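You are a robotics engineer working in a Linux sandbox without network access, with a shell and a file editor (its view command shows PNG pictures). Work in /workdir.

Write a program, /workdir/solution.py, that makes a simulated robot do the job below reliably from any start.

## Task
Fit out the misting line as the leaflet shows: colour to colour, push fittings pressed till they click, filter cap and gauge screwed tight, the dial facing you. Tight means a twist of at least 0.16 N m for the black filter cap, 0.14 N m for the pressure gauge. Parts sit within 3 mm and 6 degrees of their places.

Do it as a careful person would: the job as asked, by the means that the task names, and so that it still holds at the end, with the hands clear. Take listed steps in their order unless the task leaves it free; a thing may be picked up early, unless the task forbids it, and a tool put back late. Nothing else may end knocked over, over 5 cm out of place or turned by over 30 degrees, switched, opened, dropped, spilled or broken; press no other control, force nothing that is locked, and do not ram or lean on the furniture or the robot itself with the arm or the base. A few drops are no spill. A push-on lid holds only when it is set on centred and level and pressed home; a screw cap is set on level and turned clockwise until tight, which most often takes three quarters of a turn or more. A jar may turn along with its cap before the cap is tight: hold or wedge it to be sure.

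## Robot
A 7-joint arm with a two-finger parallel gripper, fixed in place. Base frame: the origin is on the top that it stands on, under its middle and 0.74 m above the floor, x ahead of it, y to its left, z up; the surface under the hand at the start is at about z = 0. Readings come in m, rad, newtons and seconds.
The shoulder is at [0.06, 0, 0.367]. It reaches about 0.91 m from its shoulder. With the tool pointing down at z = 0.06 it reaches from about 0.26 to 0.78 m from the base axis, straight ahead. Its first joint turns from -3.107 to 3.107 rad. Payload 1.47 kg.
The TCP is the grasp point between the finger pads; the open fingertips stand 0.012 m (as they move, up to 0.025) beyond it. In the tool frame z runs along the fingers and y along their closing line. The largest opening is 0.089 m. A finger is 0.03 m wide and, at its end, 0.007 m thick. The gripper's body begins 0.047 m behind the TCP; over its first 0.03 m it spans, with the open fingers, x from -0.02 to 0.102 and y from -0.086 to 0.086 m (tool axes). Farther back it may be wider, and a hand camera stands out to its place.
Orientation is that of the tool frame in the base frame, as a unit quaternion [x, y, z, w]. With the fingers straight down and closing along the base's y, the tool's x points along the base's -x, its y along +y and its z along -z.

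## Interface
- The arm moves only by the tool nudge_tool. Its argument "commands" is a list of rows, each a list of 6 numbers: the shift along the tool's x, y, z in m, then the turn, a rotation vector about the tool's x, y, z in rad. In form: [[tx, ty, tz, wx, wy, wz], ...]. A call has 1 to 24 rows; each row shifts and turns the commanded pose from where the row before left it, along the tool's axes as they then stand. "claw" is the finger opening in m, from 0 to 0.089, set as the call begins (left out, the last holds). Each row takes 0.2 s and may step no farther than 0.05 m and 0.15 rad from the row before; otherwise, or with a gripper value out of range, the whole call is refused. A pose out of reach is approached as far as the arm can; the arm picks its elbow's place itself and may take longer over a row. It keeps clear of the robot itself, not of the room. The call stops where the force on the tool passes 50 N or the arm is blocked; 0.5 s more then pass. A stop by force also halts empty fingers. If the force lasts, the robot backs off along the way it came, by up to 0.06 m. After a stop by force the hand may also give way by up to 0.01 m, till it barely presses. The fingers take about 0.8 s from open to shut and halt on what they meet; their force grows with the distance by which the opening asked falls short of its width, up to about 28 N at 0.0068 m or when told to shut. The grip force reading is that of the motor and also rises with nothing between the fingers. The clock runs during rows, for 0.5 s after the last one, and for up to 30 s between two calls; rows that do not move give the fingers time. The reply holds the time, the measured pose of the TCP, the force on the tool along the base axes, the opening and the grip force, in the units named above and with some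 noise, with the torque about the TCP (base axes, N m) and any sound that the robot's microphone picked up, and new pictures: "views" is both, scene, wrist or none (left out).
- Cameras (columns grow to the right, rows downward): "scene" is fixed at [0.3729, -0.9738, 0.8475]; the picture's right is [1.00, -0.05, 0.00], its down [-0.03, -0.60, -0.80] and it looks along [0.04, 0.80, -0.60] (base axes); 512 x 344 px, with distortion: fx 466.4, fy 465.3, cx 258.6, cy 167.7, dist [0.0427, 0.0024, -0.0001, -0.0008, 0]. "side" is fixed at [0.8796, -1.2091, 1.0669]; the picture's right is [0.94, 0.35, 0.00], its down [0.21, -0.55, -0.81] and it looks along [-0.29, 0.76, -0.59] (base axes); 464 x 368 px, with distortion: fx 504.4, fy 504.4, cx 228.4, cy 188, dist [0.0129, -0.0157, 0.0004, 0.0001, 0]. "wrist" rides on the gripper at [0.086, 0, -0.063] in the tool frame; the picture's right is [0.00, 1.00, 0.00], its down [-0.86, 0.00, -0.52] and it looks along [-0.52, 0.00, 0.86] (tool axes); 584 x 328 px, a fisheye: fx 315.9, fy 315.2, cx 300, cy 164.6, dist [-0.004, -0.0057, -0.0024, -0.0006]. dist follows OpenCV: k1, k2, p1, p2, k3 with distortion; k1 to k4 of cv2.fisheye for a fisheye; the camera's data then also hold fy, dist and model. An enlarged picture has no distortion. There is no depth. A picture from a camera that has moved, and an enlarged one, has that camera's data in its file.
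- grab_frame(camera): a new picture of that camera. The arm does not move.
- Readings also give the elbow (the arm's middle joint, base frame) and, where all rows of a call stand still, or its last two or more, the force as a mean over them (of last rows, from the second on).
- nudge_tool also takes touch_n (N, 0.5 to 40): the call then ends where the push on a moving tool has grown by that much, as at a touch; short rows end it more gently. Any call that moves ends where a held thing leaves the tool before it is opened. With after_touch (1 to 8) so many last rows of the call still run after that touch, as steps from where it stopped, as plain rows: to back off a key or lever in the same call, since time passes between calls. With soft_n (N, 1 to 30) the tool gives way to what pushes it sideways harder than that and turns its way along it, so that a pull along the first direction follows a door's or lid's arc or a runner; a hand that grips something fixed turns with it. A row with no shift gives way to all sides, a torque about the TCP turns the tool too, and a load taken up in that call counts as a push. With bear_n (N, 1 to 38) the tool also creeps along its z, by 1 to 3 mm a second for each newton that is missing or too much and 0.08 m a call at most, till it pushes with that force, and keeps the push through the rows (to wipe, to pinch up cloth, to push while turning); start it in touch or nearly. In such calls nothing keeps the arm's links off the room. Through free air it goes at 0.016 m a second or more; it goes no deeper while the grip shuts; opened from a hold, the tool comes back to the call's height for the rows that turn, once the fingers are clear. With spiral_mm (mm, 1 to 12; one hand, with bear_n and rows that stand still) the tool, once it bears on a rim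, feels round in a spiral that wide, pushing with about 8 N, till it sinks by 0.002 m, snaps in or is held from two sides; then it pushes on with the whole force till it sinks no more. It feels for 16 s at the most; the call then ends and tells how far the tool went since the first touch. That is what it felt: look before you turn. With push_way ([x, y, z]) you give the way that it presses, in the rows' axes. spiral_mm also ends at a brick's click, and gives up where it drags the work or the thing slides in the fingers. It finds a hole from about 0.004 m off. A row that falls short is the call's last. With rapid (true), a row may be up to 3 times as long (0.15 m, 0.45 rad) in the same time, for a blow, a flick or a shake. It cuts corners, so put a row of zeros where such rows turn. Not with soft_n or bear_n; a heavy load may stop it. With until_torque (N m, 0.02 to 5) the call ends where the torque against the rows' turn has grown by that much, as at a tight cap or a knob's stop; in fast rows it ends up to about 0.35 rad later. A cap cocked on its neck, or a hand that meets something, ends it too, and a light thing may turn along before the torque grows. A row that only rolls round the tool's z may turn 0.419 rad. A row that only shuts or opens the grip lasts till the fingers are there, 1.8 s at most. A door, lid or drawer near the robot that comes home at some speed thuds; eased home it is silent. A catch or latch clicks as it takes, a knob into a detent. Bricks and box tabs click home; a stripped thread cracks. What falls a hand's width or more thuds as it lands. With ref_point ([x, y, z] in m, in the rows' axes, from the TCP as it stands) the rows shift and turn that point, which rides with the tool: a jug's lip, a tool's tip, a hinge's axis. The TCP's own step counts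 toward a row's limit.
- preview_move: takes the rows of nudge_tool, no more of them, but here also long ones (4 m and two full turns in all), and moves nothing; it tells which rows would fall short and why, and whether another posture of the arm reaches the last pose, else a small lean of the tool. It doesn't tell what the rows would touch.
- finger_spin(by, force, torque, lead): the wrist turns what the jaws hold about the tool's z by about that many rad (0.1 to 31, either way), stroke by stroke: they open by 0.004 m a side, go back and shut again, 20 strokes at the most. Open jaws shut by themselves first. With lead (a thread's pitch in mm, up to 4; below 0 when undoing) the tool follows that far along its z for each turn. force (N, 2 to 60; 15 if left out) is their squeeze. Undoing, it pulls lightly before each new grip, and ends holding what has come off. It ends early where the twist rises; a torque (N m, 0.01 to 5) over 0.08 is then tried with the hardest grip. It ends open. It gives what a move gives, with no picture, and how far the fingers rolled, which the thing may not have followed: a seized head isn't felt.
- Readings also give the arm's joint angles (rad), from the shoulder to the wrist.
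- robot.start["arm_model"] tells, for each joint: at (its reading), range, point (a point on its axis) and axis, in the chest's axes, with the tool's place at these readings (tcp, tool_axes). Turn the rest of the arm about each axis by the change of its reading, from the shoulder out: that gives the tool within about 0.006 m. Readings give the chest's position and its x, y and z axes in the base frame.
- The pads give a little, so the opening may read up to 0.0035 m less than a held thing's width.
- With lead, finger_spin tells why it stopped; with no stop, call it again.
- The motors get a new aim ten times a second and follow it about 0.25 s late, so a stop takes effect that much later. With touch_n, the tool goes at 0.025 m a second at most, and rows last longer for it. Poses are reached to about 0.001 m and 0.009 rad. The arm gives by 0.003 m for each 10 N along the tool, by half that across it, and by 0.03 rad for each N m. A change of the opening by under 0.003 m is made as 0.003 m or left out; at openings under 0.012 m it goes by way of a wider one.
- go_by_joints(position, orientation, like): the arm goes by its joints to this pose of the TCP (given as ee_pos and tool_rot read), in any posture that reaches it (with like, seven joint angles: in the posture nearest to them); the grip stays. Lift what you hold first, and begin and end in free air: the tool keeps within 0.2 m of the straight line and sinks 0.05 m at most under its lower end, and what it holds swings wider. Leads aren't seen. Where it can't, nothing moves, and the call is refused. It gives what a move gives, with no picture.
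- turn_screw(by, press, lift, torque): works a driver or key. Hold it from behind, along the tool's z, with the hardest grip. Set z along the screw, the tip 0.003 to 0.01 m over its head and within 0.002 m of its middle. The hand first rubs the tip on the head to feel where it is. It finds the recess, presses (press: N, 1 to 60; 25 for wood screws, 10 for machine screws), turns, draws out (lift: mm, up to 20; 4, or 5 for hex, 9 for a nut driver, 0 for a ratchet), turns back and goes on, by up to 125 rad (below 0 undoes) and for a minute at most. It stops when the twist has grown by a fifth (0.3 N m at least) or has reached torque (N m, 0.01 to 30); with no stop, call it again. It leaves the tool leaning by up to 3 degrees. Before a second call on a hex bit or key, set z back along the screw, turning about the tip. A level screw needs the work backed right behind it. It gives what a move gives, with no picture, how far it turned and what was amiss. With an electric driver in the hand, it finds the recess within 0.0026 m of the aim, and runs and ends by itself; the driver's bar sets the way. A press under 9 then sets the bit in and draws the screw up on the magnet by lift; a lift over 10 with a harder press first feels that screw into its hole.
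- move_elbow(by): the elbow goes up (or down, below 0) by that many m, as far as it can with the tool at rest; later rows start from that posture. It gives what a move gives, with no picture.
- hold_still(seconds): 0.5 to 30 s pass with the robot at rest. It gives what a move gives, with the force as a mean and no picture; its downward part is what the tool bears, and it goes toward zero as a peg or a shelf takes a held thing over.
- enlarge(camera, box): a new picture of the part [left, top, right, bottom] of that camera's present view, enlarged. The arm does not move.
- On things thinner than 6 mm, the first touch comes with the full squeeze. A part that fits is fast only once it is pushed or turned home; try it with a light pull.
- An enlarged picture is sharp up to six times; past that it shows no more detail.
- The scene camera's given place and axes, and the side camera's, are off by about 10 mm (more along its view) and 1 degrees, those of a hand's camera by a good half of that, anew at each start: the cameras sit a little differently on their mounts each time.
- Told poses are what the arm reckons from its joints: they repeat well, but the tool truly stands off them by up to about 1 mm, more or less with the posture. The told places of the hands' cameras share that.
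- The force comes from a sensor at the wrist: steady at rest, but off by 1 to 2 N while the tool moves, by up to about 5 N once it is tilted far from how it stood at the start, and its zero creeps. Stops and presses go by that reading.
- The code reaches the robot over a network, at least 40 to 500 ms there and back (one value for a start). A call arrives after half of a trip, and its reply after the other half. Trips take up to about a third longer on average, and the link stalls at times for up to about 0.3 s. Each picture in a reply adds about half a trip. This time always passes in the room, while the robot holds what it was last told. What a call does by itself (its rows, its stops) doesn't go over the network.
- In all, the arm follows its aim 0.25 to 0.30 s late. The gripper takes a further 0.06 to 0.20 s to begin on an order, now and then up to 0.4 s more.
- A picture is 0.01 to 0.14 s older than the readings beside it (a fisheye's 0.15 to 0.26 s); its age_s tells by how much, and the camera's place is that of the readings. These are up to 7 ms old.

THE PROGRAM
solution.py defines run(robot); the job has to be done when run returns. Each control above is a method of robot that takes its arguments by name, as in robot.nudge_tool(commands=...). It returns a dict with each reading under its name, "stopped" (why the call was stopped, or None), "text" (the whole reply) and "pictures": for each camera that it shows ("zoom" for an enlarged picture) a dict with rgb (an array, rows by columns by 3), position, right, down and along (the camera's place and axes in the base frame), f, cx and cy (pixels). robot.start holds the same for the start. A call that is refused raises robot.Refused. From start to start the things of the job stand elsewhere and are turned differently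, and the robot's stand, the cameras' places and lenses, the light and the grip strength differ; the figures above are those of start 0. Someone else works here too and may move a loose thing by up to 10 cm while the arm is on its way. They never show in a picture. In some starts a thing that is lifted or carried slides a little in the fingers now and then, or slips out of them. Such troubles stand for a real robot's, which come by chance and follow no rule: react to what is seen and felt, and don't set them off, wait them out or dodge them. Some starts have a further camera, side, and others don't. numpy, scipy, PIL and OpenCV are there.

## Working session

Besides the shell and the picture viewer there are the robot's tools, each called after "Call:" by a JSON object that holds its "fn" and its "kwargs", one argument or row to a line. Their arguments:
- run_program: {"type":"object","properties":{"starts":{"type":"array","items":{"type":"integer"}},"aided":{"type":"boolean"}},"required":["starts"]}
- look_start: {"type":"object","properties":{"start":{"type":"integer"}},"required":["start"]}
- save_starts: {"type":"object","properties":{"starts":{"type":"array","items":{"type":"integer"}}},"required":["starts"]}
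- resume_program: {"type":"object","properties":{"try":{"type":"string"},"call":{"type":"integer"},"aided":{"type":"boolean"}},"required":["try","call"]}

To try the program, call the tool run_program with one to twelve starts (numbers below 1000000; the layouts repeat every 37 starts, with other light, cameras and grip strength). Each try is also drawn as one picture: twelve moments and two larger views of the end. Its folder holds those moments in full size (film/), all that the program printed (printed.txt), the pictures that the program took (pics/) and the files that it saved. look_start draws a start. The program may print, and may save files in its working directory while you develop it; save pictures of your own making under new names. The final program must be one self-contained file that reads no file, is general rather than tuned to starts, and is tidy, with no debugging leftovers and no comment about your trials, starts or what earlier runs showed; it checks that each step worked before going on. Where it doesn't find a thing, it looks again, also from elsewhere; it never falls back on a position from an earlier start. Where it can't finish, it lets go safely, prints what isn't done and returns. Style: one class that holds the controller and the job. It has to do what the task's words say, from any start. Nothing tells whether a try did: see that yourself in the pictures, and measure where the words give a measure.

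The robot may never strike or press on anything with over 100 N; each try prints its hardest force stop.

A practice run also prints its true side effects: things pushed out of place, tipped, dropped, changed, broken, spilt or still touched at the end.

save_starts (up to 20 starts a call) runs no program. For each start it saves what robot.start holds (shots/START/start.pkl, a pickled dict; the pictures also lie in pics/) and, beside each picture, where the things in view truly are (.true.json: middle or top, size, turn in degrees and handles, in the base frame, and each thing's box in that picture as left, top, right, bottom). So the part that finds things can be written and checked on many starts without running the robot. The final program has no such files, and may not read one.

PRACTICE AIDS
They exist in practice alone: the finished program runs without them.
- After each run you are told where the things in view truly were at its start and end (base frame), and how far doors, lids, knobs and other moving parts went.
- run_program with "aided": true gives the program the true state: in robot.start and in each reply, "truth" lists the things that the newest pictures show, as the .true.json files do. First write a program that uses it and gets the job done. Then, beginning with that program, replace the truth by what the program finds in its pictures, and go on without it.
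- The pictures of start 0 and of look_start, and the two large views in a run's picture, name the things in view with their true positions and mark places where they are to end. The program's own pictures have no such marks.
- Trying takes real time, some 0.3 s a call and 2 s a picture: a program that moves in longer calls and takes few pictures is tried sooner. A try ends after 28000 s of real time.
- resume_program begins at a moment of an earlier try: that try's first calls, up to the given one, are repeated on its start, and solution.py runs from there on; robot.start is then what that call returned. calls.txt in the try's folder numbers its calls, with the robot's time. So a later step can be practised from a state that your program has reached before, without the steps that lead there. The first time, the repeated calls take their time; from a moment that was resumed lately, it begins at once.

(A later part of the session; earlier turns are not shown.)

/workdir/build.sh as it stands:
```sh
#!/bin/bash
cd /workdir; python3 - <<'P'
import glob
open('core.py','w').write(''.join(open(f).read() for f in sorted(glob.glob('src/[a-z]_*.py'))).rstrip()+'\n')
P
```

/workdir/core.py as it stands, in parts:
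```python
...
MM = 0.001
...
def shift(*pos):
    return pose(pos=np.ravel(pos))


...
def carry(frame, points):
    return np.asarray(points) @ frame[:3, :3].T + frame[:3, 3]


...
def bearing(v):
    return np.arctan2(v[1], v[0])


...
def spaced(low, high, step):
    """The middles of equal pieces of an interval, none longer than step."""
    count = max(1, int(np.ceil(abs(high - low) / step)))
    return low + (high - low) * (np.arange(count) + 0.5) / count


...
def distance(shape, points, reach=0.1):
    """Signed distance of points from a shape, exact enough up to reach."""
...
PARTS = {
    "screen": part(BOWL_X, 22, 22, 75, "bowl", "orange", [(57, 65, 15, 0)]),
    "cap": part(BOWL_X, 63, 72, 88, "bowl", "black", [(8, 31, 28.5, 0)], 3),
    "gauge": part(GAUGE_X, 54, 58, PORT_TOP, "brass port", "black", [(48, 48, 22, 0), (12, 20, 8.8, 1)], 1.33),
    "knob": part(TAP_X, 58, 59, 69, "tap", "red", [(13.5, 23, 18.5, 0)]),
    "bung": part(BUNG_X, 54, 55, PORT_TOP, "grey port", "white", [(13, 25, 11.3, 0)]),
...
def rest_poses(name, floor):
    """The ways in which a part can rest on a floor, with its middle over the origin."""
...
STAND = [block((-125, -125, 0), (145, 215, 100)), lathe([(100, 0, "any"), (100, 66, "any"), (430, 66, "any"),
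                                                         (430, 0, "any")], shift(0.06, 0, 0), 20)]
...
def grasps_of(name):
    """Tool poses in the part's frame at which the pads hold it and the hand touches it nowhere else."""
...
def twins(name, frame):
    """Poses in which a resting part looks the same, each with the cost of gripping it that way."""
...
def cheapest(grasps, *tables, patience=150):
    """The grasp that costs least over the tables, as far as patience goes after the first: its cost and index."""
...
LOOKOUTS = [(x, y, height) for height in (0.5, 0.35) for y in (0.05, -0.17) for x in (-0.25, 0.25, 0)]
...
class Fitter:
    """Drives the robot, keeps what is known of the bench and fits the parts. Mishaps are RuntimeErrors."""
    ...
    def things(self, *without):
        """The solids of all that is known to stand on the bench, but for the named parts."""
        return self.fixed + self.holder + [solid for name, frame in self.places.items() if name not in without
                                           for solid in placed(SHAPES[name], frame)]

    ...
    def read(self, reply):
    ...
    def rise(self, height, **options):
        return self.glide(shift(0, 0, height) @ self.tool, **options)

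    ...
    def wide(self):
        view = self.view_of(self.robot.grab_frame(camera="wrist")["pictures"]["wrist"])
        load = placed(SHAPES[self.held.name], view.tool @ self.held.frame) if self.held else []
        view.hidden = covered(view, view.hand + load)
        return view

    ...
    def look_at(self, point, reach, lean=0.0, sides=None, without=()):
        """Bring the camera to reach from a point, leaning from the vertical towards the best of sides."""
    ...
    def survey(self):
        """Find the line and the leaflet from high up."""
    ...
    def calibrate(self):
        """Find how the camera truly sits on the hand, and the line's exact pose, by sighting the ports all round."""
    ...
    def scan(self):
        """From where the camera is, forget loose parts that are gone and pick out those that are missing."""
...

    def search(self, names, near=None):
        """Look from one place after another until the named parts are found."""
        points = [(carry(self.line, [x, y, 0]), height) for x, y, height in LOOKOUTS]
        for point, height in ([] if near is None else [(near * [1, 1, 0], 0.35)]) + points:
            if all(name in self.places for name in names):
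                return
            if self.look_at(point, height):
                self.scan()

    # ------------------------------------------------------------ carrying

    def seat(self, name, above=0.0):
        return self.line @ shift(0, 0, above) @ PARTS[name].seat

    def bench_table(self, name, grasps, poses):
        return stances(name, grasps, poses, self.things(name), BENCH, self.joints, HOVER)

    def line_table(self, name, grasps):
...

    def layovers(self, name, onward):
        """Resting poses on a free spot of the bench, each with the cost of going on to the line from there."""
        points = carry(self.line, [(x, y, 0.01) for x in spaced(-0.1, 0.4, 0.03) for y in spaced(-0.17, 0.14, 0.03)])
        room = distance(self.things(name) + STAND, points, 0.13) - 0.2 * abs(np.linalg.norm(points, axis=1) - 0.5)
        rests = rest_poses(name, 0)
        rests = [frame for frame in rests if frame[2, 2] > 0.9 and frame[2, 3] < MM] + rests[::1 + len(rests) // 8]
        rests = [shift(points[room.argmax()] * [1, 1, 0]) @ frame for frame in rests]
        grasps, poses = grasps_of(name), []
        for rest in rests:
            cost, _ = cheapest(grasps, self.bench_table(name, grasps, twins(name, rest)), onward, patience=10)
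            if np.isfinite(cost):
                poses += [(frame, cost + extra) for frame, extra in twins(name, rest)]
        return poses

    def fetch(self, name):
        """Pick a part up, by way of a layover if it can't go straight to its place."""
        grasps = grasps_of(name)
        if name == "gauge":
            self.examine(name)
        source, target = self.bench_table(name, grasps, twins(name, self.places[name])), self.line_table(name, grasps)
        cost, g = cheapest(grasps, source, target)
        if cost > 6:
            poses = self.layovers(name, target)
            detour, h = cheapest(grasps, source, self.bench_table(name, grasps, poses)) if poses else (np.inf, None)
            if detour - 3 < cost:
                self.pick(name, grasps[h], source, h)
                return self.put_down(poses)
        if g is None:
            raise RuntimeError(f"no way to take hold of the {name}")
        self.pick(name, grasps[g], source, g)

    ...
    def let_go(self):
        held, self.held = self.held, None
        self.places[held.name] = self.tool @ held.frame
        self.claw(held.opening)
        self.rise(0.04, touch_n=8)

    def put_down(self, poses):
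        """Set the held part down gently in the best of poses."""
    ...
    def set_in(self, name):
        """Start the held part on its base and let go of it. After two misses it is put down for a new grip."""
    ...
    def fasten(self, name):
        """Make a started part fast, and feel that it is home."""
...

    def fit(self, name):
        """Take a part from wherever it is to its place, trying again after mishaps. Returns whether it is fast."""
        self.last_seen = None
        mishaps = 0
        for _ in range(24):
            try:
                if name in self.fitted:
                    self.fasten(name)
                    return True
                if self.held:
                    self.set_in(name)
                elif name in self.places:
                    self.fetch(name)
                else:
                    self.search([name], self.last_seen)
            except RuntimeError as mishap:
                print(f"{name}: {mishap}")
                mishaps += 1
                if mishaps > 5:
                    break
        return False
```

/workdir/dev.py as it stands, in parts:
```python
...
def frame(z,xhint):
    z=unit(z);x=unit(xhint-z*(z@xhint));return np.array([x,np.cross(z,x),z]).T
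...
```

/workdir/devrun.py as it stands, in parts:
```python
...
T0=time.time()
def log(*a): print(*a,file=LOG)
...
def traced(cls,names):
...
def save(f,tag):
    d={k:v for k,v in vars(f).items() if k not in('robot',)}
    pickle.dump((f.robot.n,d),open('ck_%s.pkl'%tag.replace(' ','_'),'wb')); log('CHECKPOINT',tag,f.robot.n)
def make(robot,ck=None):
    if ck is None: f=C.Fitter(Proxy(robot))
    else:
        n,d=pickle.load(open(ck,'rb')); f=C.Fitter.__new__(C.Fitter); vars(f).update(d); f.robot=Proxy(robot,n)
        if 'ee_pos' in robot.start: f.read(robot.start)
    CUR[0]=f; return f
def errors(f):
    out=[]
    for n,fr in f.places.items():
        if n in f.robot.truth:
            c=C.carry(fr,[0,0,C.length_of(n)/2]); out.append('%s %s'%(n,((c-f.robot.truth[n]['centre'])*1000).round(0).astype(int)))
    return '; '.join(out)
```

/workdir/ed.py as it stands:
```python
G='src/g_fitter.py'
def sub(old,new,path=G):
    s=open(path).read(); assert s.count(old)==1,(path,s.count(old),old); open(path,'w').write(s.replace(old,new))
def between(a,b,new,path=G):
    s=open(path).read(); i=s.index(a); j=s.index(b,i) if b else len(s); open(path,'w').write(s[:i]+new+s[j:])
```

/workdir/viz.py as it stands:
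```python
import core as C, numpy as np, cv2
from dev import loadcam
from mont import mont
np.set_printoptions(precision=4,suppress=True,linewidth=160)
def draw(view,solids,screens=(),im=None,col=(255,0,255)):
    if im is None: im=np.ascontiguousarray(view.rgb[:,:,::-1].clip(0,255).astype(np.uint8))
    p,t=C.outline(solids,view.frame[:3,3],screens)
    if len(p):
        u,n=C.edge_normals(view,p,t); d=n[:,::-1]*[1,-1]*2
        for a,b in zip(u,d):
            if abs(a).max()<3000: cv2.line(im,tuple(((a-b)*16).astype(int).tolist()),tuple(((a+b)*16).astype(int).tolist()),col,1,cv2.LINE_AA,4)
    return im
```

```bash
cd /workdir && ls runs/024_start3/film | head -30 | tr '\n' ' '; cat runs/024_start3/printed.txt | tail -5; python3 - <<'E'
from ed import *
between("    def fit(self, name):",None,'''    def fit(self, name):
        """Take a part from wherever it is to its place, trying again after mishaps. Returns whether it is fast."""
        self.last_seen = None
        mishaps = 0
        for _ in range(40):
            try:
                if name in self.fitted:
                    self.fasten(name)
                    return True
                if self.held:
                    self.set_in(name)
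                elif name in self.places:
                    self.fetch(name)
                elif not self.search([name], self.last_seen):
                    raise RuntimeError("it is not to be seen")
            except (RuntimeError, self.robot.Refused) as mishap:
                print(f"{name}: {mishap}")
                mishaps += 1
                if mishaps > 7:
                    break
        return False

    def take_stock(self):
        """Find the line, calibrate the camera on it and look for the parts. Returns whether the line was found."""
        for _ in range(3):
            try:
                self.survey()
                self.calibrate()
            except (RuntimeError, self.robot.Refused) as mishap:
                print(mishap)
                continue
            self.search(list(PARTS))
            self.unseen = []
            return True
        return False

    def withdraw(self):
        """Put down whatever is held and lift the hand clear."""
        with suppress(RuntimeError, self.robot.Refused):
            if self.held:
                name = self.held.name
                self.put_down([twin for rest in self.resting_places(name) for twin in twins(name, rest)])
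        with suppress(RuntimeError, self.robot.Refused):
            if self.held:
                self.rise(-self.tool[2, 3], pace=2 * MM, touch_n=3)
                self.let_go()
            self.rise(0.1, touch_n=10)

    def work(self):
        """Fit the parts in their order. Returns the names of those that are not fitted."""
        left = list(PARTS)
        if self.take_stock():
            while left and self.fit(left[0]):
                left.pop(0)
        self.withdraw()
        return left


def run(robot):
    left = Fitter(robot).work()
    print("Not fitted: " + ", ".join(left) if left else "The misting line is fitted out.")
''')
between("    def search(","    # ------------------------------------------------------------ carrying",'''    def search(self, names, near=None):
        """Look from one place after another until the named parts are found. Returns whether they are."""
        points = [(carry(self.line, [x, y, 0]), height) for x, y, height in LOOKOUTS]
        for point, height in ([] if near is None else [(near * [1, 1, 0], 0.35)]) + points:
            if self.look_at(point, height):
                self.scan()
            if all(name in self.places for name in names):
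                return True
        return False

''')
between("    def layovers(","    def fetch(",'''    def resting_places(self, name):
        """Some of the ways in which a part can rest on a free spot of the bench."""
        points = carry(self.line, [(x, y, 0.01) for x in spaced(-0.1, 0.4, 0.03) for y in spaced(-0.17, 0.14, 0.03)])
        room = distance(self.things(name) + STAND, points, 0.13) - 0.2 * abs(np.linalg.norm(points, axis=1) - 0.5)
        rests = rest_poses(name, 0)
        rests = [frame for frame in rests if frame[2, 2] > 0.9 and frame[2, 3] < MM] + rests[::1 + len(rests) // 8]
        return [shift(points[room.argmax()] * [1, 1, 0]) @ frame for frame in rests]

    def layovers(self, name, onward):
        """Resting poses on a free spot of the bench, each with the cost of going on to the line from there."""
        grasps, poses = grasps_of(name), []
        for rest in self.resting_places(name):
            cost, _ = cheapest(grasps, self.bench_table(name, grasps, twins(name, rest)), onward, patience=10)
            if np.isfinite(cost):
                poses += [(frame, cost + extra) for frame, extra in twins(name, rest)]
        return poses

''')
E
cat > solution.py <<'E'
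import sys; sys.path.insert(0,'/workdir')
from devrun import *
def run(robot): full(robot)
E
cat >> devrun.py <<'E'
def full(robot,ck=None,first=None):
    traced(C.Fitter,'survey calibrate search scan identify look_at travel route examine fetch pick put_down present inspect sight_base layovers set_in push press hover grip regrip face_dial screw_in fasten fit withdraw check_dial'.split())
    f=make(robot,ck); fit=C.Fitter.fit
    def fit2(s,name):
        if name=='screen': log('line',s.line[:3,3],np.degrees(C.bearing(s.line[:3,0])),'missing',[n for n in C.PARTS if n not in s.places],errors(s))
        if not ck or name!=first: save(s,name)
        ok=fit(s,name); log('RESULT',name,ok); return ok
    C.Fitter.fit=fit2
    try:
        if ck:
            left=list(C.PARTS); left=left[left.index(first):]
            while left and f.fit(left[0]): left.pop(0)
            f.withdraw()
        else: left=f.work()
        print('LEFT',left[:1])
    except Exception: log(traceback.format_exc()); print(traceback.format_exc()[-400:]); save(f,'crash')
    print('real %.0f robot %.0f calls %d'%(time.time()-T0,f.robot.real,f.robot.n))
E
./build.sh; python3 -c "import core"
```

```text
00_0s.png 01_47s.png 02_92s.png 03_184s.png 04_287s.png 05_452s.png 06_654s.png 07_810s.png 08_997s.png 09_1291s.png 10_1586s.png 11_1955s.png blue nozzle: it doesn't go in
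blue nozzle: it doesn't go in
blue nozzle: it doesn't go in
FAILED blue nozzle
real 1783 robot 1674 calls 1103
```

Call:
{"fn": "run_program", "kwargs": {
  "starts": [0,1,2,3,4,5,6,7],
  "aided": true
}}

```text
start 0: the program ran to its end; ended at 1291 s after 755 calls; force stops 0; side effects: none; picture: runs/025_start0/film.png
truly, at the start (base frame, m): filter screen middle [0.322, 0.163, 0.033], turned -127.0 degrees; black filter cap middle [0.311, 0.347, 0.016], turned 86.0 degrees; pressure gauge middle [0.331, 0.011, 0.021], turned -148.0 degrees; red tap knob middle [0.452, 0.231, 0.013], turned -164.0 degrees; white bung middle [0.333, 0.232, 0.013], turned 130.0 degrees; blue riser middle [0.443, 0.13, 0.046], turned -43.0 degrees; yellow riser middle [0.48, 0.096, 0.056], turned -43.0 degrees; green riser middle [0.407, 0.164, 0.066], turned -43.0 degrees; blue check valve middle [0.429, -0.239, 0.013], turned 124.0 degrees; yellow check valve middle [0.625, -0.143, 0.013], turned -10.0 degrees; green check valve middle [0.545, -0.236, 0.013], turned -113.0 degrees; blue mist nozzle middle [0.591, -0.06, 0.009], turned -174.0 degrees; yellow mist nozzle middle [0.71, 0.003, 0.009], turned 9.0 degrees; green mist nozzle middle [0.661, -0.053, 0.009], turned 119.0 degrees; riser holder middle [0.473, 0.103, 0.011], turned -43.0 degrees; misting leaflet middle [0.612, 0.272, 0.133], turned -45.0 degrees
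truly, at the end (base frame, m): filter screen middle [0.261, 0.14, 0.055], turned -126.0 degrees; black filter cap middle [0.26, 0.14, 0.079], turned 162.0 degrees; pressure gauge middle [0.352, 0.048, 0.089], turned -45.0 degrees; red tap knob middle [0.306, 0.094, 0.071], turned 76.0 degrees; white bung middle [0.562, -0.381, 0.013], turned 29.0 degrees; blue riser middle [0.443, 0.13, 0.046], turned -43.0 degrees; yellow riser middle [0.48, 0.096, 0.056], turned -43.0 degrees; green riser middle [0.407, 0.164, 0.066], turned -43.0 degrees; blue check valve middle [0.429, -0.239, 0.013], turned 124.0 degrees; yellow check valve middle [0.625, -0.143, 0.013], turned -10.0 degrees; green check valve middle [0.545, -0.236, 0.013], turned -113.0 degrees; blue mist nozzle middle [0.591, -0.06, 0.009], turned -174.0 degrees; yellow mist nozzle middle [0.71, 0.003, 0.009], turned 9.0 degrees; green mist nozzle middle [0.661, -0.053, 0.009], turned 119.0 degrees
bung: it doesn't go in
bung: it doesn't go in
bung: it doesn't go in
bung: it doesn't go in
bung: it doesn't go in
bung: it doesn't go in
bung: it doesn't go in
bung: it doesn't go in
LEFT ['bung']
real 1376 robot 1152 calls 753

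start 1: the program ran to its end; ended at 1532 s after 805 calls; force stops 0; side effects: none; picture: runs/025_start1/film.png
truly, at the start (base frame, m): filter screen middle [0.158, 0.383, 0.033], turned 122.0 degrees; black filter cap middle [0.228, 0.312, 0.016], turned -36.0 degrees; pressure gauge middle [0.566, 0.022, 0.01], turned -149.0 degrees; red tap knob middle [0.301, 0.418, 0.013], turned 114.0 degrees; white bung middle [0.195, 0.107, 0.013], turned -63.0 degrees; blue riser middle [0.384, 0.2, 0.046], turned -45.0 degrees; yellow riser middle [0.419, 0.165, 0.056], turned -45.0 degrees; green riser middle [0.349, 0.235, 0.066], turned -45.0 degrees; blue check valve middle [0.248, -0.035, 0.013], turned 119.0 degrees; yellow check valve middle [0.528, 0.154, 0.013], turned -164.0 degrees; green check valve middle [0.308, -0.137, 0.013], turned -123.0 degrees; blue mist nozzle middle [0.52, 0.05, 0.009], turned 74.0 degrees; yellow mist nozzle middle [0.414, 0.071, 0.009], turned -100.0 degrees; green mist nozzle middle [0.507, -0.051, 0.009], turned -102.0 degrees; riser holder middle [0.412, 0.172, 0.011], turned -45.0 degrees; misting leaflet middle [0.582, 0.298, 0.133], turned -45.0 degrees
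truly, at the end (base frame, m): filter screen middle [0.189, 0.211, 0.055], turned 166.0 degrees; black filter cap middle [0.19, 0.211, 0.079], turned -31.0 degrees; pressure gauge middle [0.281, 0.119, 0.089], turned -45.0 degrees; red tap knob middle [0.235, 0.165, 0.071], turned -36.0 degrees; white bung middle [0.446, -0.228, 0.013], turned 146.0 degrees; blue riser middle [0.384, 0.2, 0.046], turned -45.0 degrees; yellow riser middle [0.419, 0.165, 0.056], turned -45.0 degrees; green riser middle [0.349, 0.235, 0.066], turned -45.0 degrees; blue check valve middle [0.248, -0.035, 0.013], turned 119.0 degrees; yellow check valve middle [0.528, 0.154, 0.013], turned -164.0 degrees; green check valve middle [0.308, -0.137, 0.013], turned -123.0 degrees; blue mist nozzle middle [0.52, 0.05, 0.009], turned 74.0 degrees; yellow mist nozzle middle [0.414, 0.071, 0.009], turned -100.0 degrees; green mist nozzle middle [0.507, -0.051, 0.009], turned -102.0 degrees; riser holder middle [0.412, 0.172, 0.011], turned -45.0 degrees
bung: it doesn't go in
bung: it doesn't go in
bung: it doesn't go in
bung: it doesn't go in
bung: it doesn't go in
bung: it doesn't go in
bung: it doesn't go in
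bung: it doesn't go in
LEFT ['bung']
real 1516 robot 1303 calls 805

start 2: the program ran to its end; ended at 1869 s after 1230 calls; force stops 0; side effects: none; picture: runs/025_start2/film.png
truly, at the start (base frame, m): filter screen middle [0.288, 0.173, 0.033], turned 47.0 degrees; black filter cap middle [0.139, -0.161, 0.016], turned 76.0 degrees; pressure gauge middle [0.143, -0.5, 0.01], turned -137.0 degrees; red tap knob middle [0.422, 0.06, 0.013], turned -6.0 degrees; white bung middle [0.325, 0.064, 0.013], turned -180.0 degrees; blue riser middle [0.342, -0.15, 0.046], turned -94.0 degrees; yellow riser middle [0.339, -0.2, 0.056], turned -94.0 degrees; green riser middle [0.346, -0.1, 0.066], turned -94.0 degrees; blue check valve middle [0.111, -0.44, 0.013], turned -16.0 degrees; yellow check valve middle [0.434, -0.524, 0.013], turned 16.0 degrees; green check valve middle [0.431, -0.257, 0.013], turned -41.0 degrees; blue mist nozzle middle [0.282, -0.44, 0.009], turned -147.0 degrees; yellow mist nozzle middle [0.337, -0.348, 0.009], turned 108.0 degrees; green mist nozzle middle [0.214, -0.428, 0.009], turned 154.0 degrees; misting leaflet middle [0.582, -0.15, 0.133], turned -90.0 degrees; riser holder middle [0.339, -0.19, 0.011], turned -94.0 degrees
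truly, at the end (base frame, m): filter screen middle [0.234, 0.015, 0.055], turned -103.0 degrees; black filter cap middle [0.233, 0.015, 0.079], turned -158.0 degrees; pressure gauge middle [0.233, -0.115, 0.089], turned -105.0 degrees; red tap knob middle [0.233, -0.05, 0.071], turned 114.0 degrees; white bung middle [0.233, -0.34, 0.067], turned 137.0 degrees; blue riser middle [0.233, -0.18, 0.09], turned 175.0 degrees; yellow riser middle [0.233, -0.235, 0.1], turned -106.0 degrees; green riser middle [0.233, -0.29, 0.11], turned -139.0 degrees; blue check valve middle [0.233, -0.18, 0.135], turned -3.0 degrees; yellow check valve middle [0.233, -0.235, 0.155], turned -88.0 degrees; green check valve middle [0.233, -0.29, 0.175], turned -60.0 degrees; blue mist nozzle middle [0.231, -0.181, 0.168], turned 32.0 degrees; yellow mist nozzle middle [0.337, -0.348, 0.009], turned 108.0 degrees; green mist nozzle middle [0.214, -0.428, 0.009], turned 154.0 degrees; riser holder middle [0.339, -0.19, 0.011], turned -94.0 degrees; misting leaflet middle [0.582, -0.15, 0.133], turned -90.0 degrees
bung: it doesn't go in
bung: it doesn't go in
bung: it doesn't go in
bung: it doesn't go in
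bung: it doesn't go in
bung: it doesn't go in
blue nozzle: it doesn't go in
blue nozzle: it doesn't go in
blue nozzle: it doesn't go in
blue nozzle: it doesn't go in
blue nozzle: no place to put the blue nozzle down
blue nozzle: no place to put the blue nozzle down
blue nozzle: no place to put the blue nozzle down
blue nozzle: no place to put the blue nozzle down
LEFT ['blue nozzle']
real 1893 robot 1689 calls 1228

start 3: the program ran to its end; ended at 1397 s after 722 calls; force stops 0; side effects: none; picture: runs/025_start3/film.png
truly, at the start (base frame, m): filter screen middle [0.43, 0.07, 0.033], turned -124.0 degrees; black filter cap middle [0.165, -0.177, 0.016], turned 97.0 degrees; pressure gauge middle [0.493, -0.198, 0.01], turned -128.0 degrees; red tap knob middle [0.399, 0.005, 0.013], turned 8.0 degrees; white bung middle [0.495, -0.028, 0.013], turned 35.0 degrees; blue riser middle [0.384, -0.138, 0.046], turned -84.0 degrees; yellow riser middle [0.389, -0.188, 0.056], turned -84.0 degrees; green riser middle [0.379, -0.089, 0.066], turned -84.0 degrees; blue check valve middle [0.565, -0.411, 0.013], turned -117.0 degrees; yellow check valve middle [0.469, -0.469, 0.013], turned -169.0 degrees; green check valve middle [0.436, -0.406, 0.013], turned -114.0 degrees; blue mist nozzle middle [0.352, -0.443, 0.009], turned 165.0 degrees; yellow mist nozzle middle [0.187, -0.445, 0.009], turned -124.0 degrees; green mist nozzle middle [0.136, -0.3, 0.009], turned 133.0 degrees; misting leaflet middle [0.632, -0.15, 0.133], turned -90.0 degrees; riser holder middle [0.388, -0.178, 0.011], turned -84.0 degrees
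truly, at the end (base frame, m): filter screen middle [0.284, 0.015, 0.055], turned -154.0 degrees; black filter cap middle [0.283, 0.015, 0.079], turned 172.0 degrees; pressure gauge middle [0.283, -0.115, 0.089], turned -105.0 degrees; red tap knob middle [0.283, -0.05, 0.071], turned -158.0 degrees; white bung middle [0.267, -0.565, 0.013], turned -6.0 degrees; blue riser middle [0.384, -0.138, 0.046], turned -84.0 degrees; yellow riser middle [0.389, -0.188, 0.056], turned -84.0 degrees; green riser middle [0.379, -0.089, 0.066], turned -84.0 degrees; blue check valve middle [0.565, -0.411, 0.013], turned -117.0 degrees; yellow check valve middle [0.469, -0.469, 0.013], turned -169.0 degrees; green check valve middle [0.436, -0.406, 0.013], turned -114.0 degrees; blue mist nozzle middle [0.352, -0.443, 0.009], turned 165.0 degrees; yellow mist nozzle middle [0.187, -0.445, 0.009], turned -124.0 degrees; green mist nozzle middle [0.136, -0.3, 0.009], turned 133.0 degrees; potted brown haworthia middle [0.663, -0.625, 0.04], turned -88.0 degrees; potted green houseleek middle [0.678, -0.53, 0.05], turned -95.0 degrees
bung: it doesn't go in
bung: it doesn't go in
bung: it doesn't go in
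bung: it doesn't go in
bung: it doesn't go in
bung: it doesn't go in
bung: it doesn't go in
bung: it doesn't go in
LEFT ['bung']
real 1417 robot 1241 calls 720

start 4: the program ran to its end; ended at 1459 s after 888 calls; force stops 0; side effects: none; picture: runs/025_start4/film.png
truly, at the start (base frame, m): filter screen middle [0.253, -0.126, 0.033], turned -72.0 degrees; black filter cap middle [0.349, 0.152, 0.016], turned 25.0 degrees; pressure gauge middle [0.506, 0.114, 0.01], turned 54.0 degrees; red tap knob middle [0.214, 0.223, 0.013], turned 90.0 degrees; white bung middle [0.304, 0.28, 0.013], turned -140.0 degrees; blue riser middle [0.438, 0.064, 0.046], turned -44.0 degrees; yellow riser middle [0.474, 0.029, 0.056], turned -44.0 degrees; green riser middle [0.402, 0.098, 0.066], turned -44.0 degrees; blue check valve middle [0.703, -0.15, 0.013], turned 35.0 degrees; yellow check valve middle [0.577, 0.035, 0.013], turned 157.0 degrees; green check valve middle [0.611, -0.088, 0.013], turned -137.0 degrees; blue mist nozzle middle [0.401, -0.151, 0.009], turned 116.0 degrees; yellow mist nozzle middle [0.663, -0.38, 0.009], turned -32.0 degrees; green mist nozzle middle [0.455, -0.265, 0.009], turned -34.0 degrees
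truly, at the end (base frame, m): filter screen middle [0.26, 0.069, 0.055], turned 154.0 degrees; black filter cap middle [0.26, 0.069, 0.079], turned -94.0 degrees; pressure gauge middle [0.352, -0.023, 0.089], turned -45.0 degrees; red tap knob middle [0.306, 0.023, 0.071], turned 3.0 degrees; white bung middle [0.511, -0.182, 0.067], turned 145.0 degrees; blue riser middle [0.398, -0.069, 0.09], turned -73.0 degrees; yellow riser middle [0.437, -0.107, 0.1], turned -59.0 degrees; green riser middle [0.476, -0.146, 0.11], turned -89.0 degrees; blue check valve middle [0.398, -0.069, 0.135], turned 42.0 degrees; yellow check valve middle [0.437, -0.107, 0.155], turned 42.0 degrees; green check valve middle [0.476, -0.146, 0.175], turned -90.0 degrees; blue mist nozzle middle [0.401, -0.151, 0.009], turned 116.0 degrees; yellow mist nozzle middle [0.663, -0.38, 0.009], turned -32.0 degrees; green mist nozzle middle [0.455, -0.265, 0.009], turned -34.0 degrees; riser holder middle [0.467, 0.036, 0.011], turned -44.0 degrees; misting leaflet middle [0.623, 0.199, 0.133], turned -45.0 degrees
blue nozzle: no way to take hold of the blue nozzle
blue nozzle: no way to take hold of the blue nozzle
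blue nozzle: no way to take hold of the blue nozzle
blue nozzle: no way to take hold of the blue nozzle
blue nozzle: no way to take hold of the blue nozzle
blue nozzle: no way to take hold of the blue nozzle
blue nozzle: no way to take hold of the blue nozzle
blue nozzle: no way to take hold of the blue nozzle
LEFT ['blue nozzle']
real 1509 robot 1250 calls 886

start 5: the program ran to its end; ended at 1741 s after 1089 calls; force stops 0; side effects: none; picture: runs/025_start5/film.png
truly, at the start (base frame, m): filter screen middle [0.438, 0.163, 0.033], turned 164.0 degrees; black filter cap middle [0.392, 0.006, 0.016], turned 17.0 degrees; pressure gauge middle [0.455, -0.197, 0.01], turned -141.0 degrees; red tap knob middle [0.333, 0.178, 0.013], turned -125.0 degrees; white bung middle [0.136, -0.177, 0.013], turned -72.0 degrees; blue riser middle [0.335, -0.205, 0.046], turned -83.0 degrees; yellow riser middle [0.34, -0.255, 0.056], turned -83.0 degrees; green riser middle [0.329, -0.155, 0.066], turned -83.0 degrees; blue check valve middle [0.336, -0.579, 0.013], turned -5.0 degrees; yellow check valve middle [0.352, -0.083, 0.013], turned 77.0 degrees; green check valve middle [0.087, -0.446, 0.013], turned -124.0 degrees; blue mist nozzle middle [0.211, -0.431, 0.009], turned -138.0 degrees; yellow mist nozzle middle [0.305, -0.518, 0.009], turned -170.0 degrees; green mist nozzle middle [0.179, -0.608, 0.009], turned -15.0 degrees; misting leaflet middle [0.582, -0.15, 0.133], turned -90.0 degrees; riser holder middle [0.339, -0.245, 0.011], turned -84.0 degrees
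truly, at the end (base frame, m): filter screen middle [0.234, 0.015, 0.055], turned 18.0 degrees; black filter cap middle [0.233, 0.015, 0.079], turned -43.0 degrees; pressure gauge middle [0.233, -0.115, 0.089], turned -90.0 degrees; red tap knob middle [0.233, -0.05, 0.071], turned -5.0 degrees; white bung middle [0.233, -0.34, 0.067], turned 33.0 degrees; blue riser middle [0.233, -0.18, 0.09], turned -81.0 degrees; yellow riser middle [0.233, -0.235, 0.1], turned -97.0 degrees; green riser middle [0.233, -0.29, 0.11], turned -114.0 degrees; blue check valve middle [0.233, -0.18, 0.135], turned 0.0 degrees; yellow check valve middle [0.233, -0.235, 0.155], turned 0.0 degrees; green check valve middle [0.233, -0.29, 0.175], turned -60.0 degrees; blue mist nozzle middle [0.233, -0.181, 0.168], turned 33.0 degrees; yellow mist nozzle middle [0.305, -0.518, 0.009], turned -170.0 degrees; green mist nozzle middle [0.179, -0.608, 0.009], turned -15.0 degrees; riser holder middle [0.339, -0.245, 0.011], turned -84.0 degrees; misting leaflet middle [0.582, -0.15, 0.133], turned -90.0 degrees
blue nozzle: it doesn't go in
blue nozzle: it doesn't go in
blue nozzle: it doesn't go in
blue nozzle: it doesn't go in
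blue nozzle: no place to put the blue nozzle down
blue nozzle: no place to put the blue nozzle down
blue nozzle: no place to put the blue nozzle down
blue nozzle: no place to put the blue nozzle down
LEFT ['blue nozzle']
real 1746 robot 1533 calls 1086

start 6: the program ran to its end; ended at 2092 s after 1194 calls; force stops 0; side effects: none; picture: runs/025_start6/film.png
truly, at the start (base frame, m): filter screen middle [0.251, 0.441, 0.033], turned 134.0 degrees; black filter cap middle [0.336, 0.212, 0.016], turned 114.0 degrees; pressure gauge middle [0.453, 0.155, 0.01], turned 51.0 degrees; red tap knob middle [0.178, 0.272, 0.013], turned 172.0 degrees; white bung middle [0.408, 0.348, 0.013], turned -109.0 degrees; blue riser middle [0.495, 0.063, 0.046], turned -34.0 degrees; yellow riser middle [0.536, 0.035, 0.056], turned -34.0 degrees; green riser middle [0.454, 0.091, 0.066], turned -34.0 degrees; blue check valve middle [0.554, -0.153, 0.013], turned 94.0 degrees; yellow check valve middle [0.675, -0.145, 0.013], turned 64.0 degrees; green check valve middle [0.319, -0.049, 0.013], turned 120.0 degrees; blue mist nozzle middle [0.507, -0.192, 0.009], turned 133.0 degrees; yellow mist nozzle middle [0.403, -0.149, 0.009], turned 50.0 degrees; green mist nozzle middle [0.588, -0.243, 0.009], turned -14.0 degrees; riser holder middle [0.528, 0.04, 0.011], turned -34.0 degrees; misting leaflet middle [0.62, 0.198, 0.133], turned -45.0 degrees
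truly, at the end (base frame, m): filter screen middle [0.26, 0.14, 0.055], turned -31.0 degrees; black filter cap middle [0.26, 0.14, 0.079], turned -156.0 degrees; pressure gauge middle [0.352, 0.048, 0.089], turned -45.0 degrees; red tap knob middle [0.306, 0.094, 0.071], turned 97.0 degrees; white bung middle [0.511, -0.111, 0.068], turned -168.0 degrees; blue riser middle [0.398, 0.002, 0.09], turned -35.0 degrees; yellow riser middle [0.437, -0.037, 0.1], turned -50.0 degrees; green riser middle [0.476, -0.076, 0.11], turned -57.0 degrees; blue check valve middle [0.398, 0.002, 0.135], turned 44.0 degrees; yellow check valve middle [0.437, -0.037, 0.155], turned 45.0 degrees; green check valve middle [0.476, -0.076, 0.175], turned -84.0 degrees; blue mist nozzle middle [0.456, -0.277, 0.009], turned -160.0 degrees; yellow mist nozzle middle [0.403, -0.149, 0.009], turned 50.0 degrees; green mist nozzle middle [0.588, -0.243, 0.009], turned -14.0 degrees; riser holder middle [0.528, 0.04, 0.011], turned -34.0 degrees
blue nozzle: it doesn't go in
blue nozzle: it doesn't go in
blue nozzle: it doesn't go in
blue nozzle: it doesn't go in
blue nozzle: it doesn't go in
blue nozzle: it doesn't go in
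blue nozzle: it doesn't go in
blue nozzle: it doesn't go in
LEFT ['blue nozzle']
real 2138 robot 1904 calls 1191

start 7: the program ran to its end; ended at 635 s after 358 calls; force stops 0; side effects: none; picture: runs/025_start7/film.png
truly, at the start (base frame, m): filter screen middle [0.332, 0.22, 0.033], turned 171.0 degrees; black filter cap middle [0.067, 0.269, 0.016], turned -8.0 degrees; pressure gauge middle [0.231, 0.089, 0.017], turned -54.0 degrees; red tap knob middle [0.39, 0.275, 0.013], turned -59.0 degrees; white bung middle [0.344, 0.406, 0.013], turned 107.0 degrees; blue riser middle [0.462, 0.124, 0.046], turned -38.0 degrees; yellow riser middle [0.501, 0.093, 0.056], turned -38.0 degrees; green riser middle [0.423, 0.155, 0.066], turned -38.0 degrees; blue check valve middle [0.494, 0.212, 0.013], turned 116.0 degrees; yellow check valve middle [0.616, -0.238, 0.013], turned 137.0 degrees; green check valve middle [0.646, 0.043, 0.013], turned 133.0 degrees; blue mist nozzle middle [0.63, -0.015, 0.009], turned -47.0 degrees; yellow mist nozzle middle [0.38, -0.132, 0.009], turned -54.0 degrees; green mist nozzle middle [0.319, -0.006, 0.009], turned 70.0 degrees; riser holder middle [0.493, 0.099, 0.011], turned -38.0 degrees
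truly, at the end (base frame, m): filter screen middle [0.26, 0.14, 0.055], turned 67.0 degrees; black filter cap middle [0.26, 0.14, 0.079], turned -68.0 degrees; pressure gauge middle [0.231, 0.089, 0.017], turned -54.0 degrees; red tap knob middle [0.39, 0.275, 0.013], turned -59.0 degrees; white bung middle [0.344, 0.406, 0.013], turned 107.0 degrees; blue riser middle [0.462, 0.124, 0.046], turned -38.0 degrees; yellow riser middle [0.501, 0.093, 0.056], turned -38.0 degrees; green riser middle [0.423, 0.155, 0.066], turned -38.0 degrees; blue check valve middle [0.494, 0.212, 0.013], turned 116.0 degrees; yellow check valve middle [0.616, -0.238, 0.013], turned 137.0 degrees; green check valve middle [0.646, 0.043, 0.013], turned 133.0 degrees; blue mist nozzle middle [0.63, -0.015, 0.009], turned -47.0 degrees; yellow mist nozzle middle [0.38, -0.132, 0.009], turned -54.0 degrees; green mist nozzle middle [0.319, -0.006, 0.009], turned 70.0 degrees; bung holder middle [0.14, 0.211, 0.01], turned -45.0 degrees; riser holder middle [0.493, 0.099, 0.011], turned -38.0 degrees
gauge: it is not where it was
gauge: there is no room round the gauge
gauge: no way to take hold of the gauge
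gauge: no way to take hold of the gauge
gauge: it is not where it was
gauge: it is not where it was
gauge: no way to take hold of the gauge
gauge: no way to take hold of the gauge
LEFT ['gauge']
real 756 robot 502 calls 356
```

```bash
cd /workdir && cat > lv.py <<'E'
"""compact log viewer: lv.py run start from_regex [n] [k-th hit] [after_regex] ; env T=1 keeps torques"""
import sys,re,os
L=open('/workdir/runs/%s_start%s/log.txt'%(sys.argv[1].zfill(3),sys.argv[2])).read().split('\n')
j=[i for i,l in enumerate(L) if re.search(sys.argv[6],l)][0] if len(sys.argv)>6 else 0
hits=[i for i,l in enumerate(L) if i>=j and re.search(sys.argv[3],l)]
n=int(sys.argv[4]) if len(sys.argv)>4 else 40; k=int(sys.argv[5]) if len(sys.argv)>5 else 0
i=hits[k]; rng=L[i:i+4*n] if n>0 else L[max(0,i+4*n):i+1]
out=[]
for l in rng:
    if re.match(r'(> (route|travel|scan|inspect)|<)',l) or 'grab_frame' in l or 'enlarge' in l: continue
    l=re.sub(r"'push_way': \[.*?\], ","",l); l=re.sub(r"stopped in row (\d+): (.{0,34}).*?(\{|$)",lambda m:"STOP "+('' if 'changed by' in m[2] else m[2])+m[3],l)
    if not os.environ.get('T'): l=re.sub(r"(F \[.*?\]) \[.*?\]",r"\1",l)
    l=re.sub(r"'sum': \[(.*?)\]",lambda m:'['+','.join('%g'%round(float(x),1 if k<3 else 0) for k,x in enumerate(m[1].split(','))).replace('-0,','0,')+']',l)
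    l=re.sub(r"op 0\.0(\d\d)(\d?)",r"op\1.\2",l); l=re.sub(r"(\d\.\d\d)\d+",r"\1",l)
    l=re.sub(r" t\d+ nudge"," n",l); l=re.sub(r" t\d+ go_by.*?\}"," J",l); l=l.replace("'","").replace(", ",",").replace("  "," ").replace("0,0,0,0,0,0","still").replace(",0,0,0]","]").replace(",0,0,-0]","]").replace('touch_n: ','t')
    out.append(l.strip()[:170])
print('\n'.join(out[:n] if n>0 else out[n:]))
E
python3 lv.py 25 0 '> sight_base bung' 24; python3 lv.py 25 4 '> sight_base bung' 42;  python3 lv.py 25 5 '> sight_base blue nozzle' 26
```

```text
> sight_base bung
#497 n {[3.3,-24.8,-0.1]} [522.4 -88.4 124. ] F [0.0,-0.5,-0.1] op22.1
fit grey port m0.80 p0.66 s0.87 [ 511.3 -110.7  0.3] [0. 0. 1.]
#499 n {[-6.6,49.2,0.2]} [ 503.2 -133.7 124.6] F [0.3,-0.3,0.0] op22.1
fit grey port m0.79 p0.65 s0.86 [ 511.3 -110.7  0.2] [0. 0. 1.]
#501 n {t5,[2.4,-24.5,2.1]} [ 512.1 -110.5 121.8] F [0.1,-0.5,-0.1] op22.1
fit bung m0.66 p0.42 s0.80 [ 512.3 -110.4  83.4] [-0.00 0.00 1.  ]
#503 n {t5,[-0.3,0.2,6.3]} [ 511.3 -110.6 116.4] F [0.1,-0.3,0.1] op22.1
fit bung m0.68 p0.44 s0.82 [ 511.5 -110.9  77.6] [-0.00 0.00 1.  ]
#505 n {t5,[0.4,-0.1,5]} [ 511.6 -110.6 110.8] F [0.2,-0.3,-0.1] op22.1
#506 n {t5,[0.1,-0.1,2.4]} [ 511.6 -110.7 108.9] F [0.3,-0.2,-0.1] op22.1
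#507 n {t5,[0.1,-0.2,3]} [ 512.3 -110.6 105.5] F [0.2,-0.5,0.2] op22.1
> push 7 0.01
#508 n {[still]} [ 512.3 -110.7 105.5] F [0.2,-0.44,0.16] op22.1
#509 n {t2,[0,-0.1,16.1]} [ 512.3 -110.8 102.9] F [-0.1,-0.4,0.3] op22.1 STOP
#510 n {[0,0,1]} [ 512.4 -110.8 103. ] F [-1.23,-0.08,2.84] op22.1
#511 n {[-0.1,0,1]} [ 512.4 -110.8 103. ] F [-2.26,0.16,5.09] op22.1
#512 n {[-0.3,0,1]} [ 512.2 -110.8 102.9] F [-1.94,0.22,6.13] op22.1
#513 n {[-0.2,0,1]} [ 512.2 -110.8 102.8] F [-2.79,0.51,8.51] op22.1
#514 n {[-0.5,0,-2.3]} [ 512.2 -110.8 102.8] F [-0.62,-0.03,3.93] op22.1
#515 n {bear_n: 9,spiral_mm: 2,[still]} [ 511.1 -110.5  97.2] F [-1.32,0.27,7.82] op22.1 {the tool went since the first touch: [-0.00,0.00,-0.00]}
#516 n {[0.3,0.2,-27]} [ 509. -108.5 119. ] F [0.0,-0.5,0.1] op22.1
! set_in it doesnt go in
> set_in bung
> sight_base bung
#469 n {[-9.4,-23.2,-0.1]} [ 521.3 -159.5 124.1] F [0.5,-0.5,-0.3] op21.8
fit grey port m0.81 p0.64 s0.92 [ 511.8 -181.6  1.3] [0. 0. 1.]
#471 n {[-0.6,46.7,0.1]} [ 488.2 -191.6 124.2] F [0.3,0.0,-0.1] op21.8
fit grey port m0.79 p0.64 s0.87 [ 512. -181.4  1.4] [0. 0. 1.]
#473 n {t5,[10.1,-23.7,0.7]} [ 511.9 -182.6 123.1] F [0.4,0.2,-0.1] op21.8
fit bung m0.71 p0.46 s0.90 [ 512.3 -182.7  85.3] [-0.00 -0.   1.  ]
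#475 n {t5,[-0.4,-0.7,6.8]} [ 511.8 -181.5 116.7] F [0.6,0.2,-0.1] op21.8
fit bung m0.75 p0.53 s0.91 [ 512.2 -181.5  79. ] [-0.00 0.00 1.  ]
#477 n {t5,[0.4,0,4.5]} [ 512.8 -181.4 111.9] F [0.3,0.0,-0.2] op21.8
#478 n {t5,[-0.2,0.8,2.7]} [ 511.8 -182.7 108.9] F [0.5,0.1,-0.5] op21.8
#479 n {t5,[-0.5,-0.8,2.2]} [ 511.7 -181.6 106.8] F [0.5,-0.2,-0.5] op21.8
> push 7 0.01
#480 n {[still]} [ 511.8 -181.7 107. ] F [0.54,-0.17,-0.44] op21.8
#481 n {t2,[0,-0.1,16.6]} [ 512.2 -181.6 102.9] F [0.4,-0.2,-0.2] op21.8 STOP
#482 n {[0,0,1]} [ 512.2 -181.6 102.9] F [-0.72,0.35,2.36] op21.8
#483 n {[-0.1,0,1]} [ 512.2 -181.6 102.9] F [-1.76,0.8,4.61] op21.8
#484 n {[-0.2,0.1,1]} [ 512.2 -181.6 102.9] F [-2.82,1.23,6.84] op21.8
#485 n {[-0.5,0.2,-2]} [ 511.2 -181.  102.3] F [0.83,-1.07,0.87] op21.8
#486 n {bear_n: 9,spiral_mm: 2,[still]} [ 511.2 -181.3  95.7] F [0.9,-0.49,7.27] op21.8 {the tool went since the first touch: [-0.00,-0.00,-0.00]}
#487 n {claw: 0.03,[still]} [ 511.2 -181.4  95.6] F [0.49,-0.13,-0.18] op36.4
#488 n {t8,[0.4,0.1,-40]} [ 508.1 -179.3 131.1] F [0.2,0.4,-0.3] op36.4
> fasten bung
> press bung 44
> hover bung 0.05 0
#489 n {[-0.2,0.1,-60]} [ 508.4 -179.1 191. ] F [0.6,0.3,-0.5] op36.4
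#490 J [ 512.1 -181.2 171.7] F [0.2,0.0,0.0] op36.4
#491 n {[-0.2,0,20.1]} [ 512.2 -181.7 152.3] F [0.2,0.2,-0.3] op36.4
#492 n {claw: 0.0,[still]} [ 512.2 -181.7 152.3] F [0.29,0.12,-0.29] op 0.0
#493 n {t6,[-0.5,-0.3,40.7]} [ 511.8 -180.4 111.4] F [0.2,0.2,-0.3] op 0.0
#494 n {t6,[0.3,0.3,-0.1]} [ 511.8 -180.5 111.6] F [0.2,0.0,-0.2] op 0.0
#495 n {t6,[0.3,0.2,0]} [ 511.9 -181.4 111.6] F [0.0,0.2,-0.2] op 0.0
> push 44 0.01
#496 n {[still]} [ 511.9 -181.4 111.7] F [0.3,0.1,-0.23] op 0.0
#497 n {t2,[0,0,12.5]} [ 512.1 -181.4 107.7] F [0.3,0.3,0.2] op 0.0 STOP
#498 n {[0,0,1]} [ 512.1 -181.4 107.7] F [-0.61,0.59,2.09] op 0.0
#499 n {[-0.1,0,1]} [ 512.2 -181.4 107.6] F [-1.41,0.91,4.29] op 0.0
#500 n {[-0.2,0,1]} [ 512.3 -181.5 107.6] F [-2.37,1.3,6.6] op 0.0
#501 n {[-0.3,0,1]} [ 512.3 -181.4 107.6] F [-1.45,0.2,7.53] op 0.0
#502 n {[-0.2,0.1,1]} [ 512.3 -181.4 107.6] F [-2.39,0.57,9.69] op 0.0
#503 n {[-0.3,0.1,1]} [ 512.4 -181.3 107.5] F [-3.21,0.96,11.66] op 0.0
#504 n {[-0.3,0.1,1]} [ 512.4 -181.3 107.5] F [-2.65,1.2,13.11] op 0.0
> sight_base blue nozzle
#968 n {[0,-23.1,9.7]} [ 222. -155.5 193.3] F [0.1,0.2,-1.0] op18.
fit blue valve m0.73 p0.46 s0.95 [ 234.6 -179.3 116.9] [0. 0. 1.]
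#970 n {[0.5,45.9,0.2]} [ 253.7 -188.6 192.6] F [0.0,0.4,-1.0] op18.
fit blue valve m0.76 p0.49 s0.97 [ 234.8 -178.9 117. ] [0. 0. 1.]
#972 n {t5,[2.9,-20.7,-11.4]} [ 247.7 -165.3 190.2] F [-0.2,0.2,-0.8] op18.
fit blue nozzle m0.60 p0.24 s0.92 [ 235.3 -178.6 172.3] [-0.00 -0.00 1.  ]
#974 n {t5,[7.4,0,0.8]} [ 246.8 -166.4 182.6] F [0.0,0.1,-0.9] op18.
fit blue nozzle m0.60 p0.25 s0.91 [ 234.4 -179.4 164.7] [-0.00 -0.00 1.  ]
#976 n {t5,[3.7,-0.1,-0.6]} [ 247.7 -165.3 178.2] F [0.0,0.1,-0.8] op18.
#977 n {t5,[2.3,0,0.8]} [ 246.9 -166.2 176.1] F [0.0,0.2,-0.8] op18.
#978 n {t5,[2.7,0,-0.4]} [ 246.9 -166.5 173.4] F [0.0,0.2,-0.8] op18.
> push 7 0.01
#979 n {[still]} [ 246.9 -166.5 173.5] F [-0.06,0.21,-0.77] op18.
#980 n {t2,[13.5,0,0]} [ 247. -165.7 170.9] F [0.0,0.0,0.6] op18. STOP
#981 n {[1,0,0]} [ 246.9 -165.8 170.5] F [-0.04,0.2,2.28] op18.
#982 n {[1,0,0]} [ 246.8 -166.  170. ] F [0.07,0.27,3.12] op18.
#983 n {[1,0,0]} [ 246.8 -166.1 169.3] F [0.17,0.4,4.65] op18.
#984 n {[1,0,0]} [ 246.8 -166.2 168.7] F [0.67,1.05,9.0] op18.
#985 n {[-2.7,0,-0.2]} [ 247.2 -165.8 169.7] F [-0.27,-0.14,1.42] op18.
#986 n {bear_n: 9,spiral_mm: 2,[still]} [ 246.2 -165.4 168.6] F [0.51,0.2,6.95] op18. {the tool went since the first touch: [-0.00,0.00,-0.00]}
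#987 n {[-24,0.1,0.1]} [ 244.5 -165.1 190.5] F [-0.1,0.1,-0.8] op18.
! set_in it doesnt go in
> set_in blue nozzle
> present blue nozzle
#988 n {[-80,-0.3,-0.2]} [ 244.3 -164.  270.6] F [-0.1,0.2,-0.8] op18.
```

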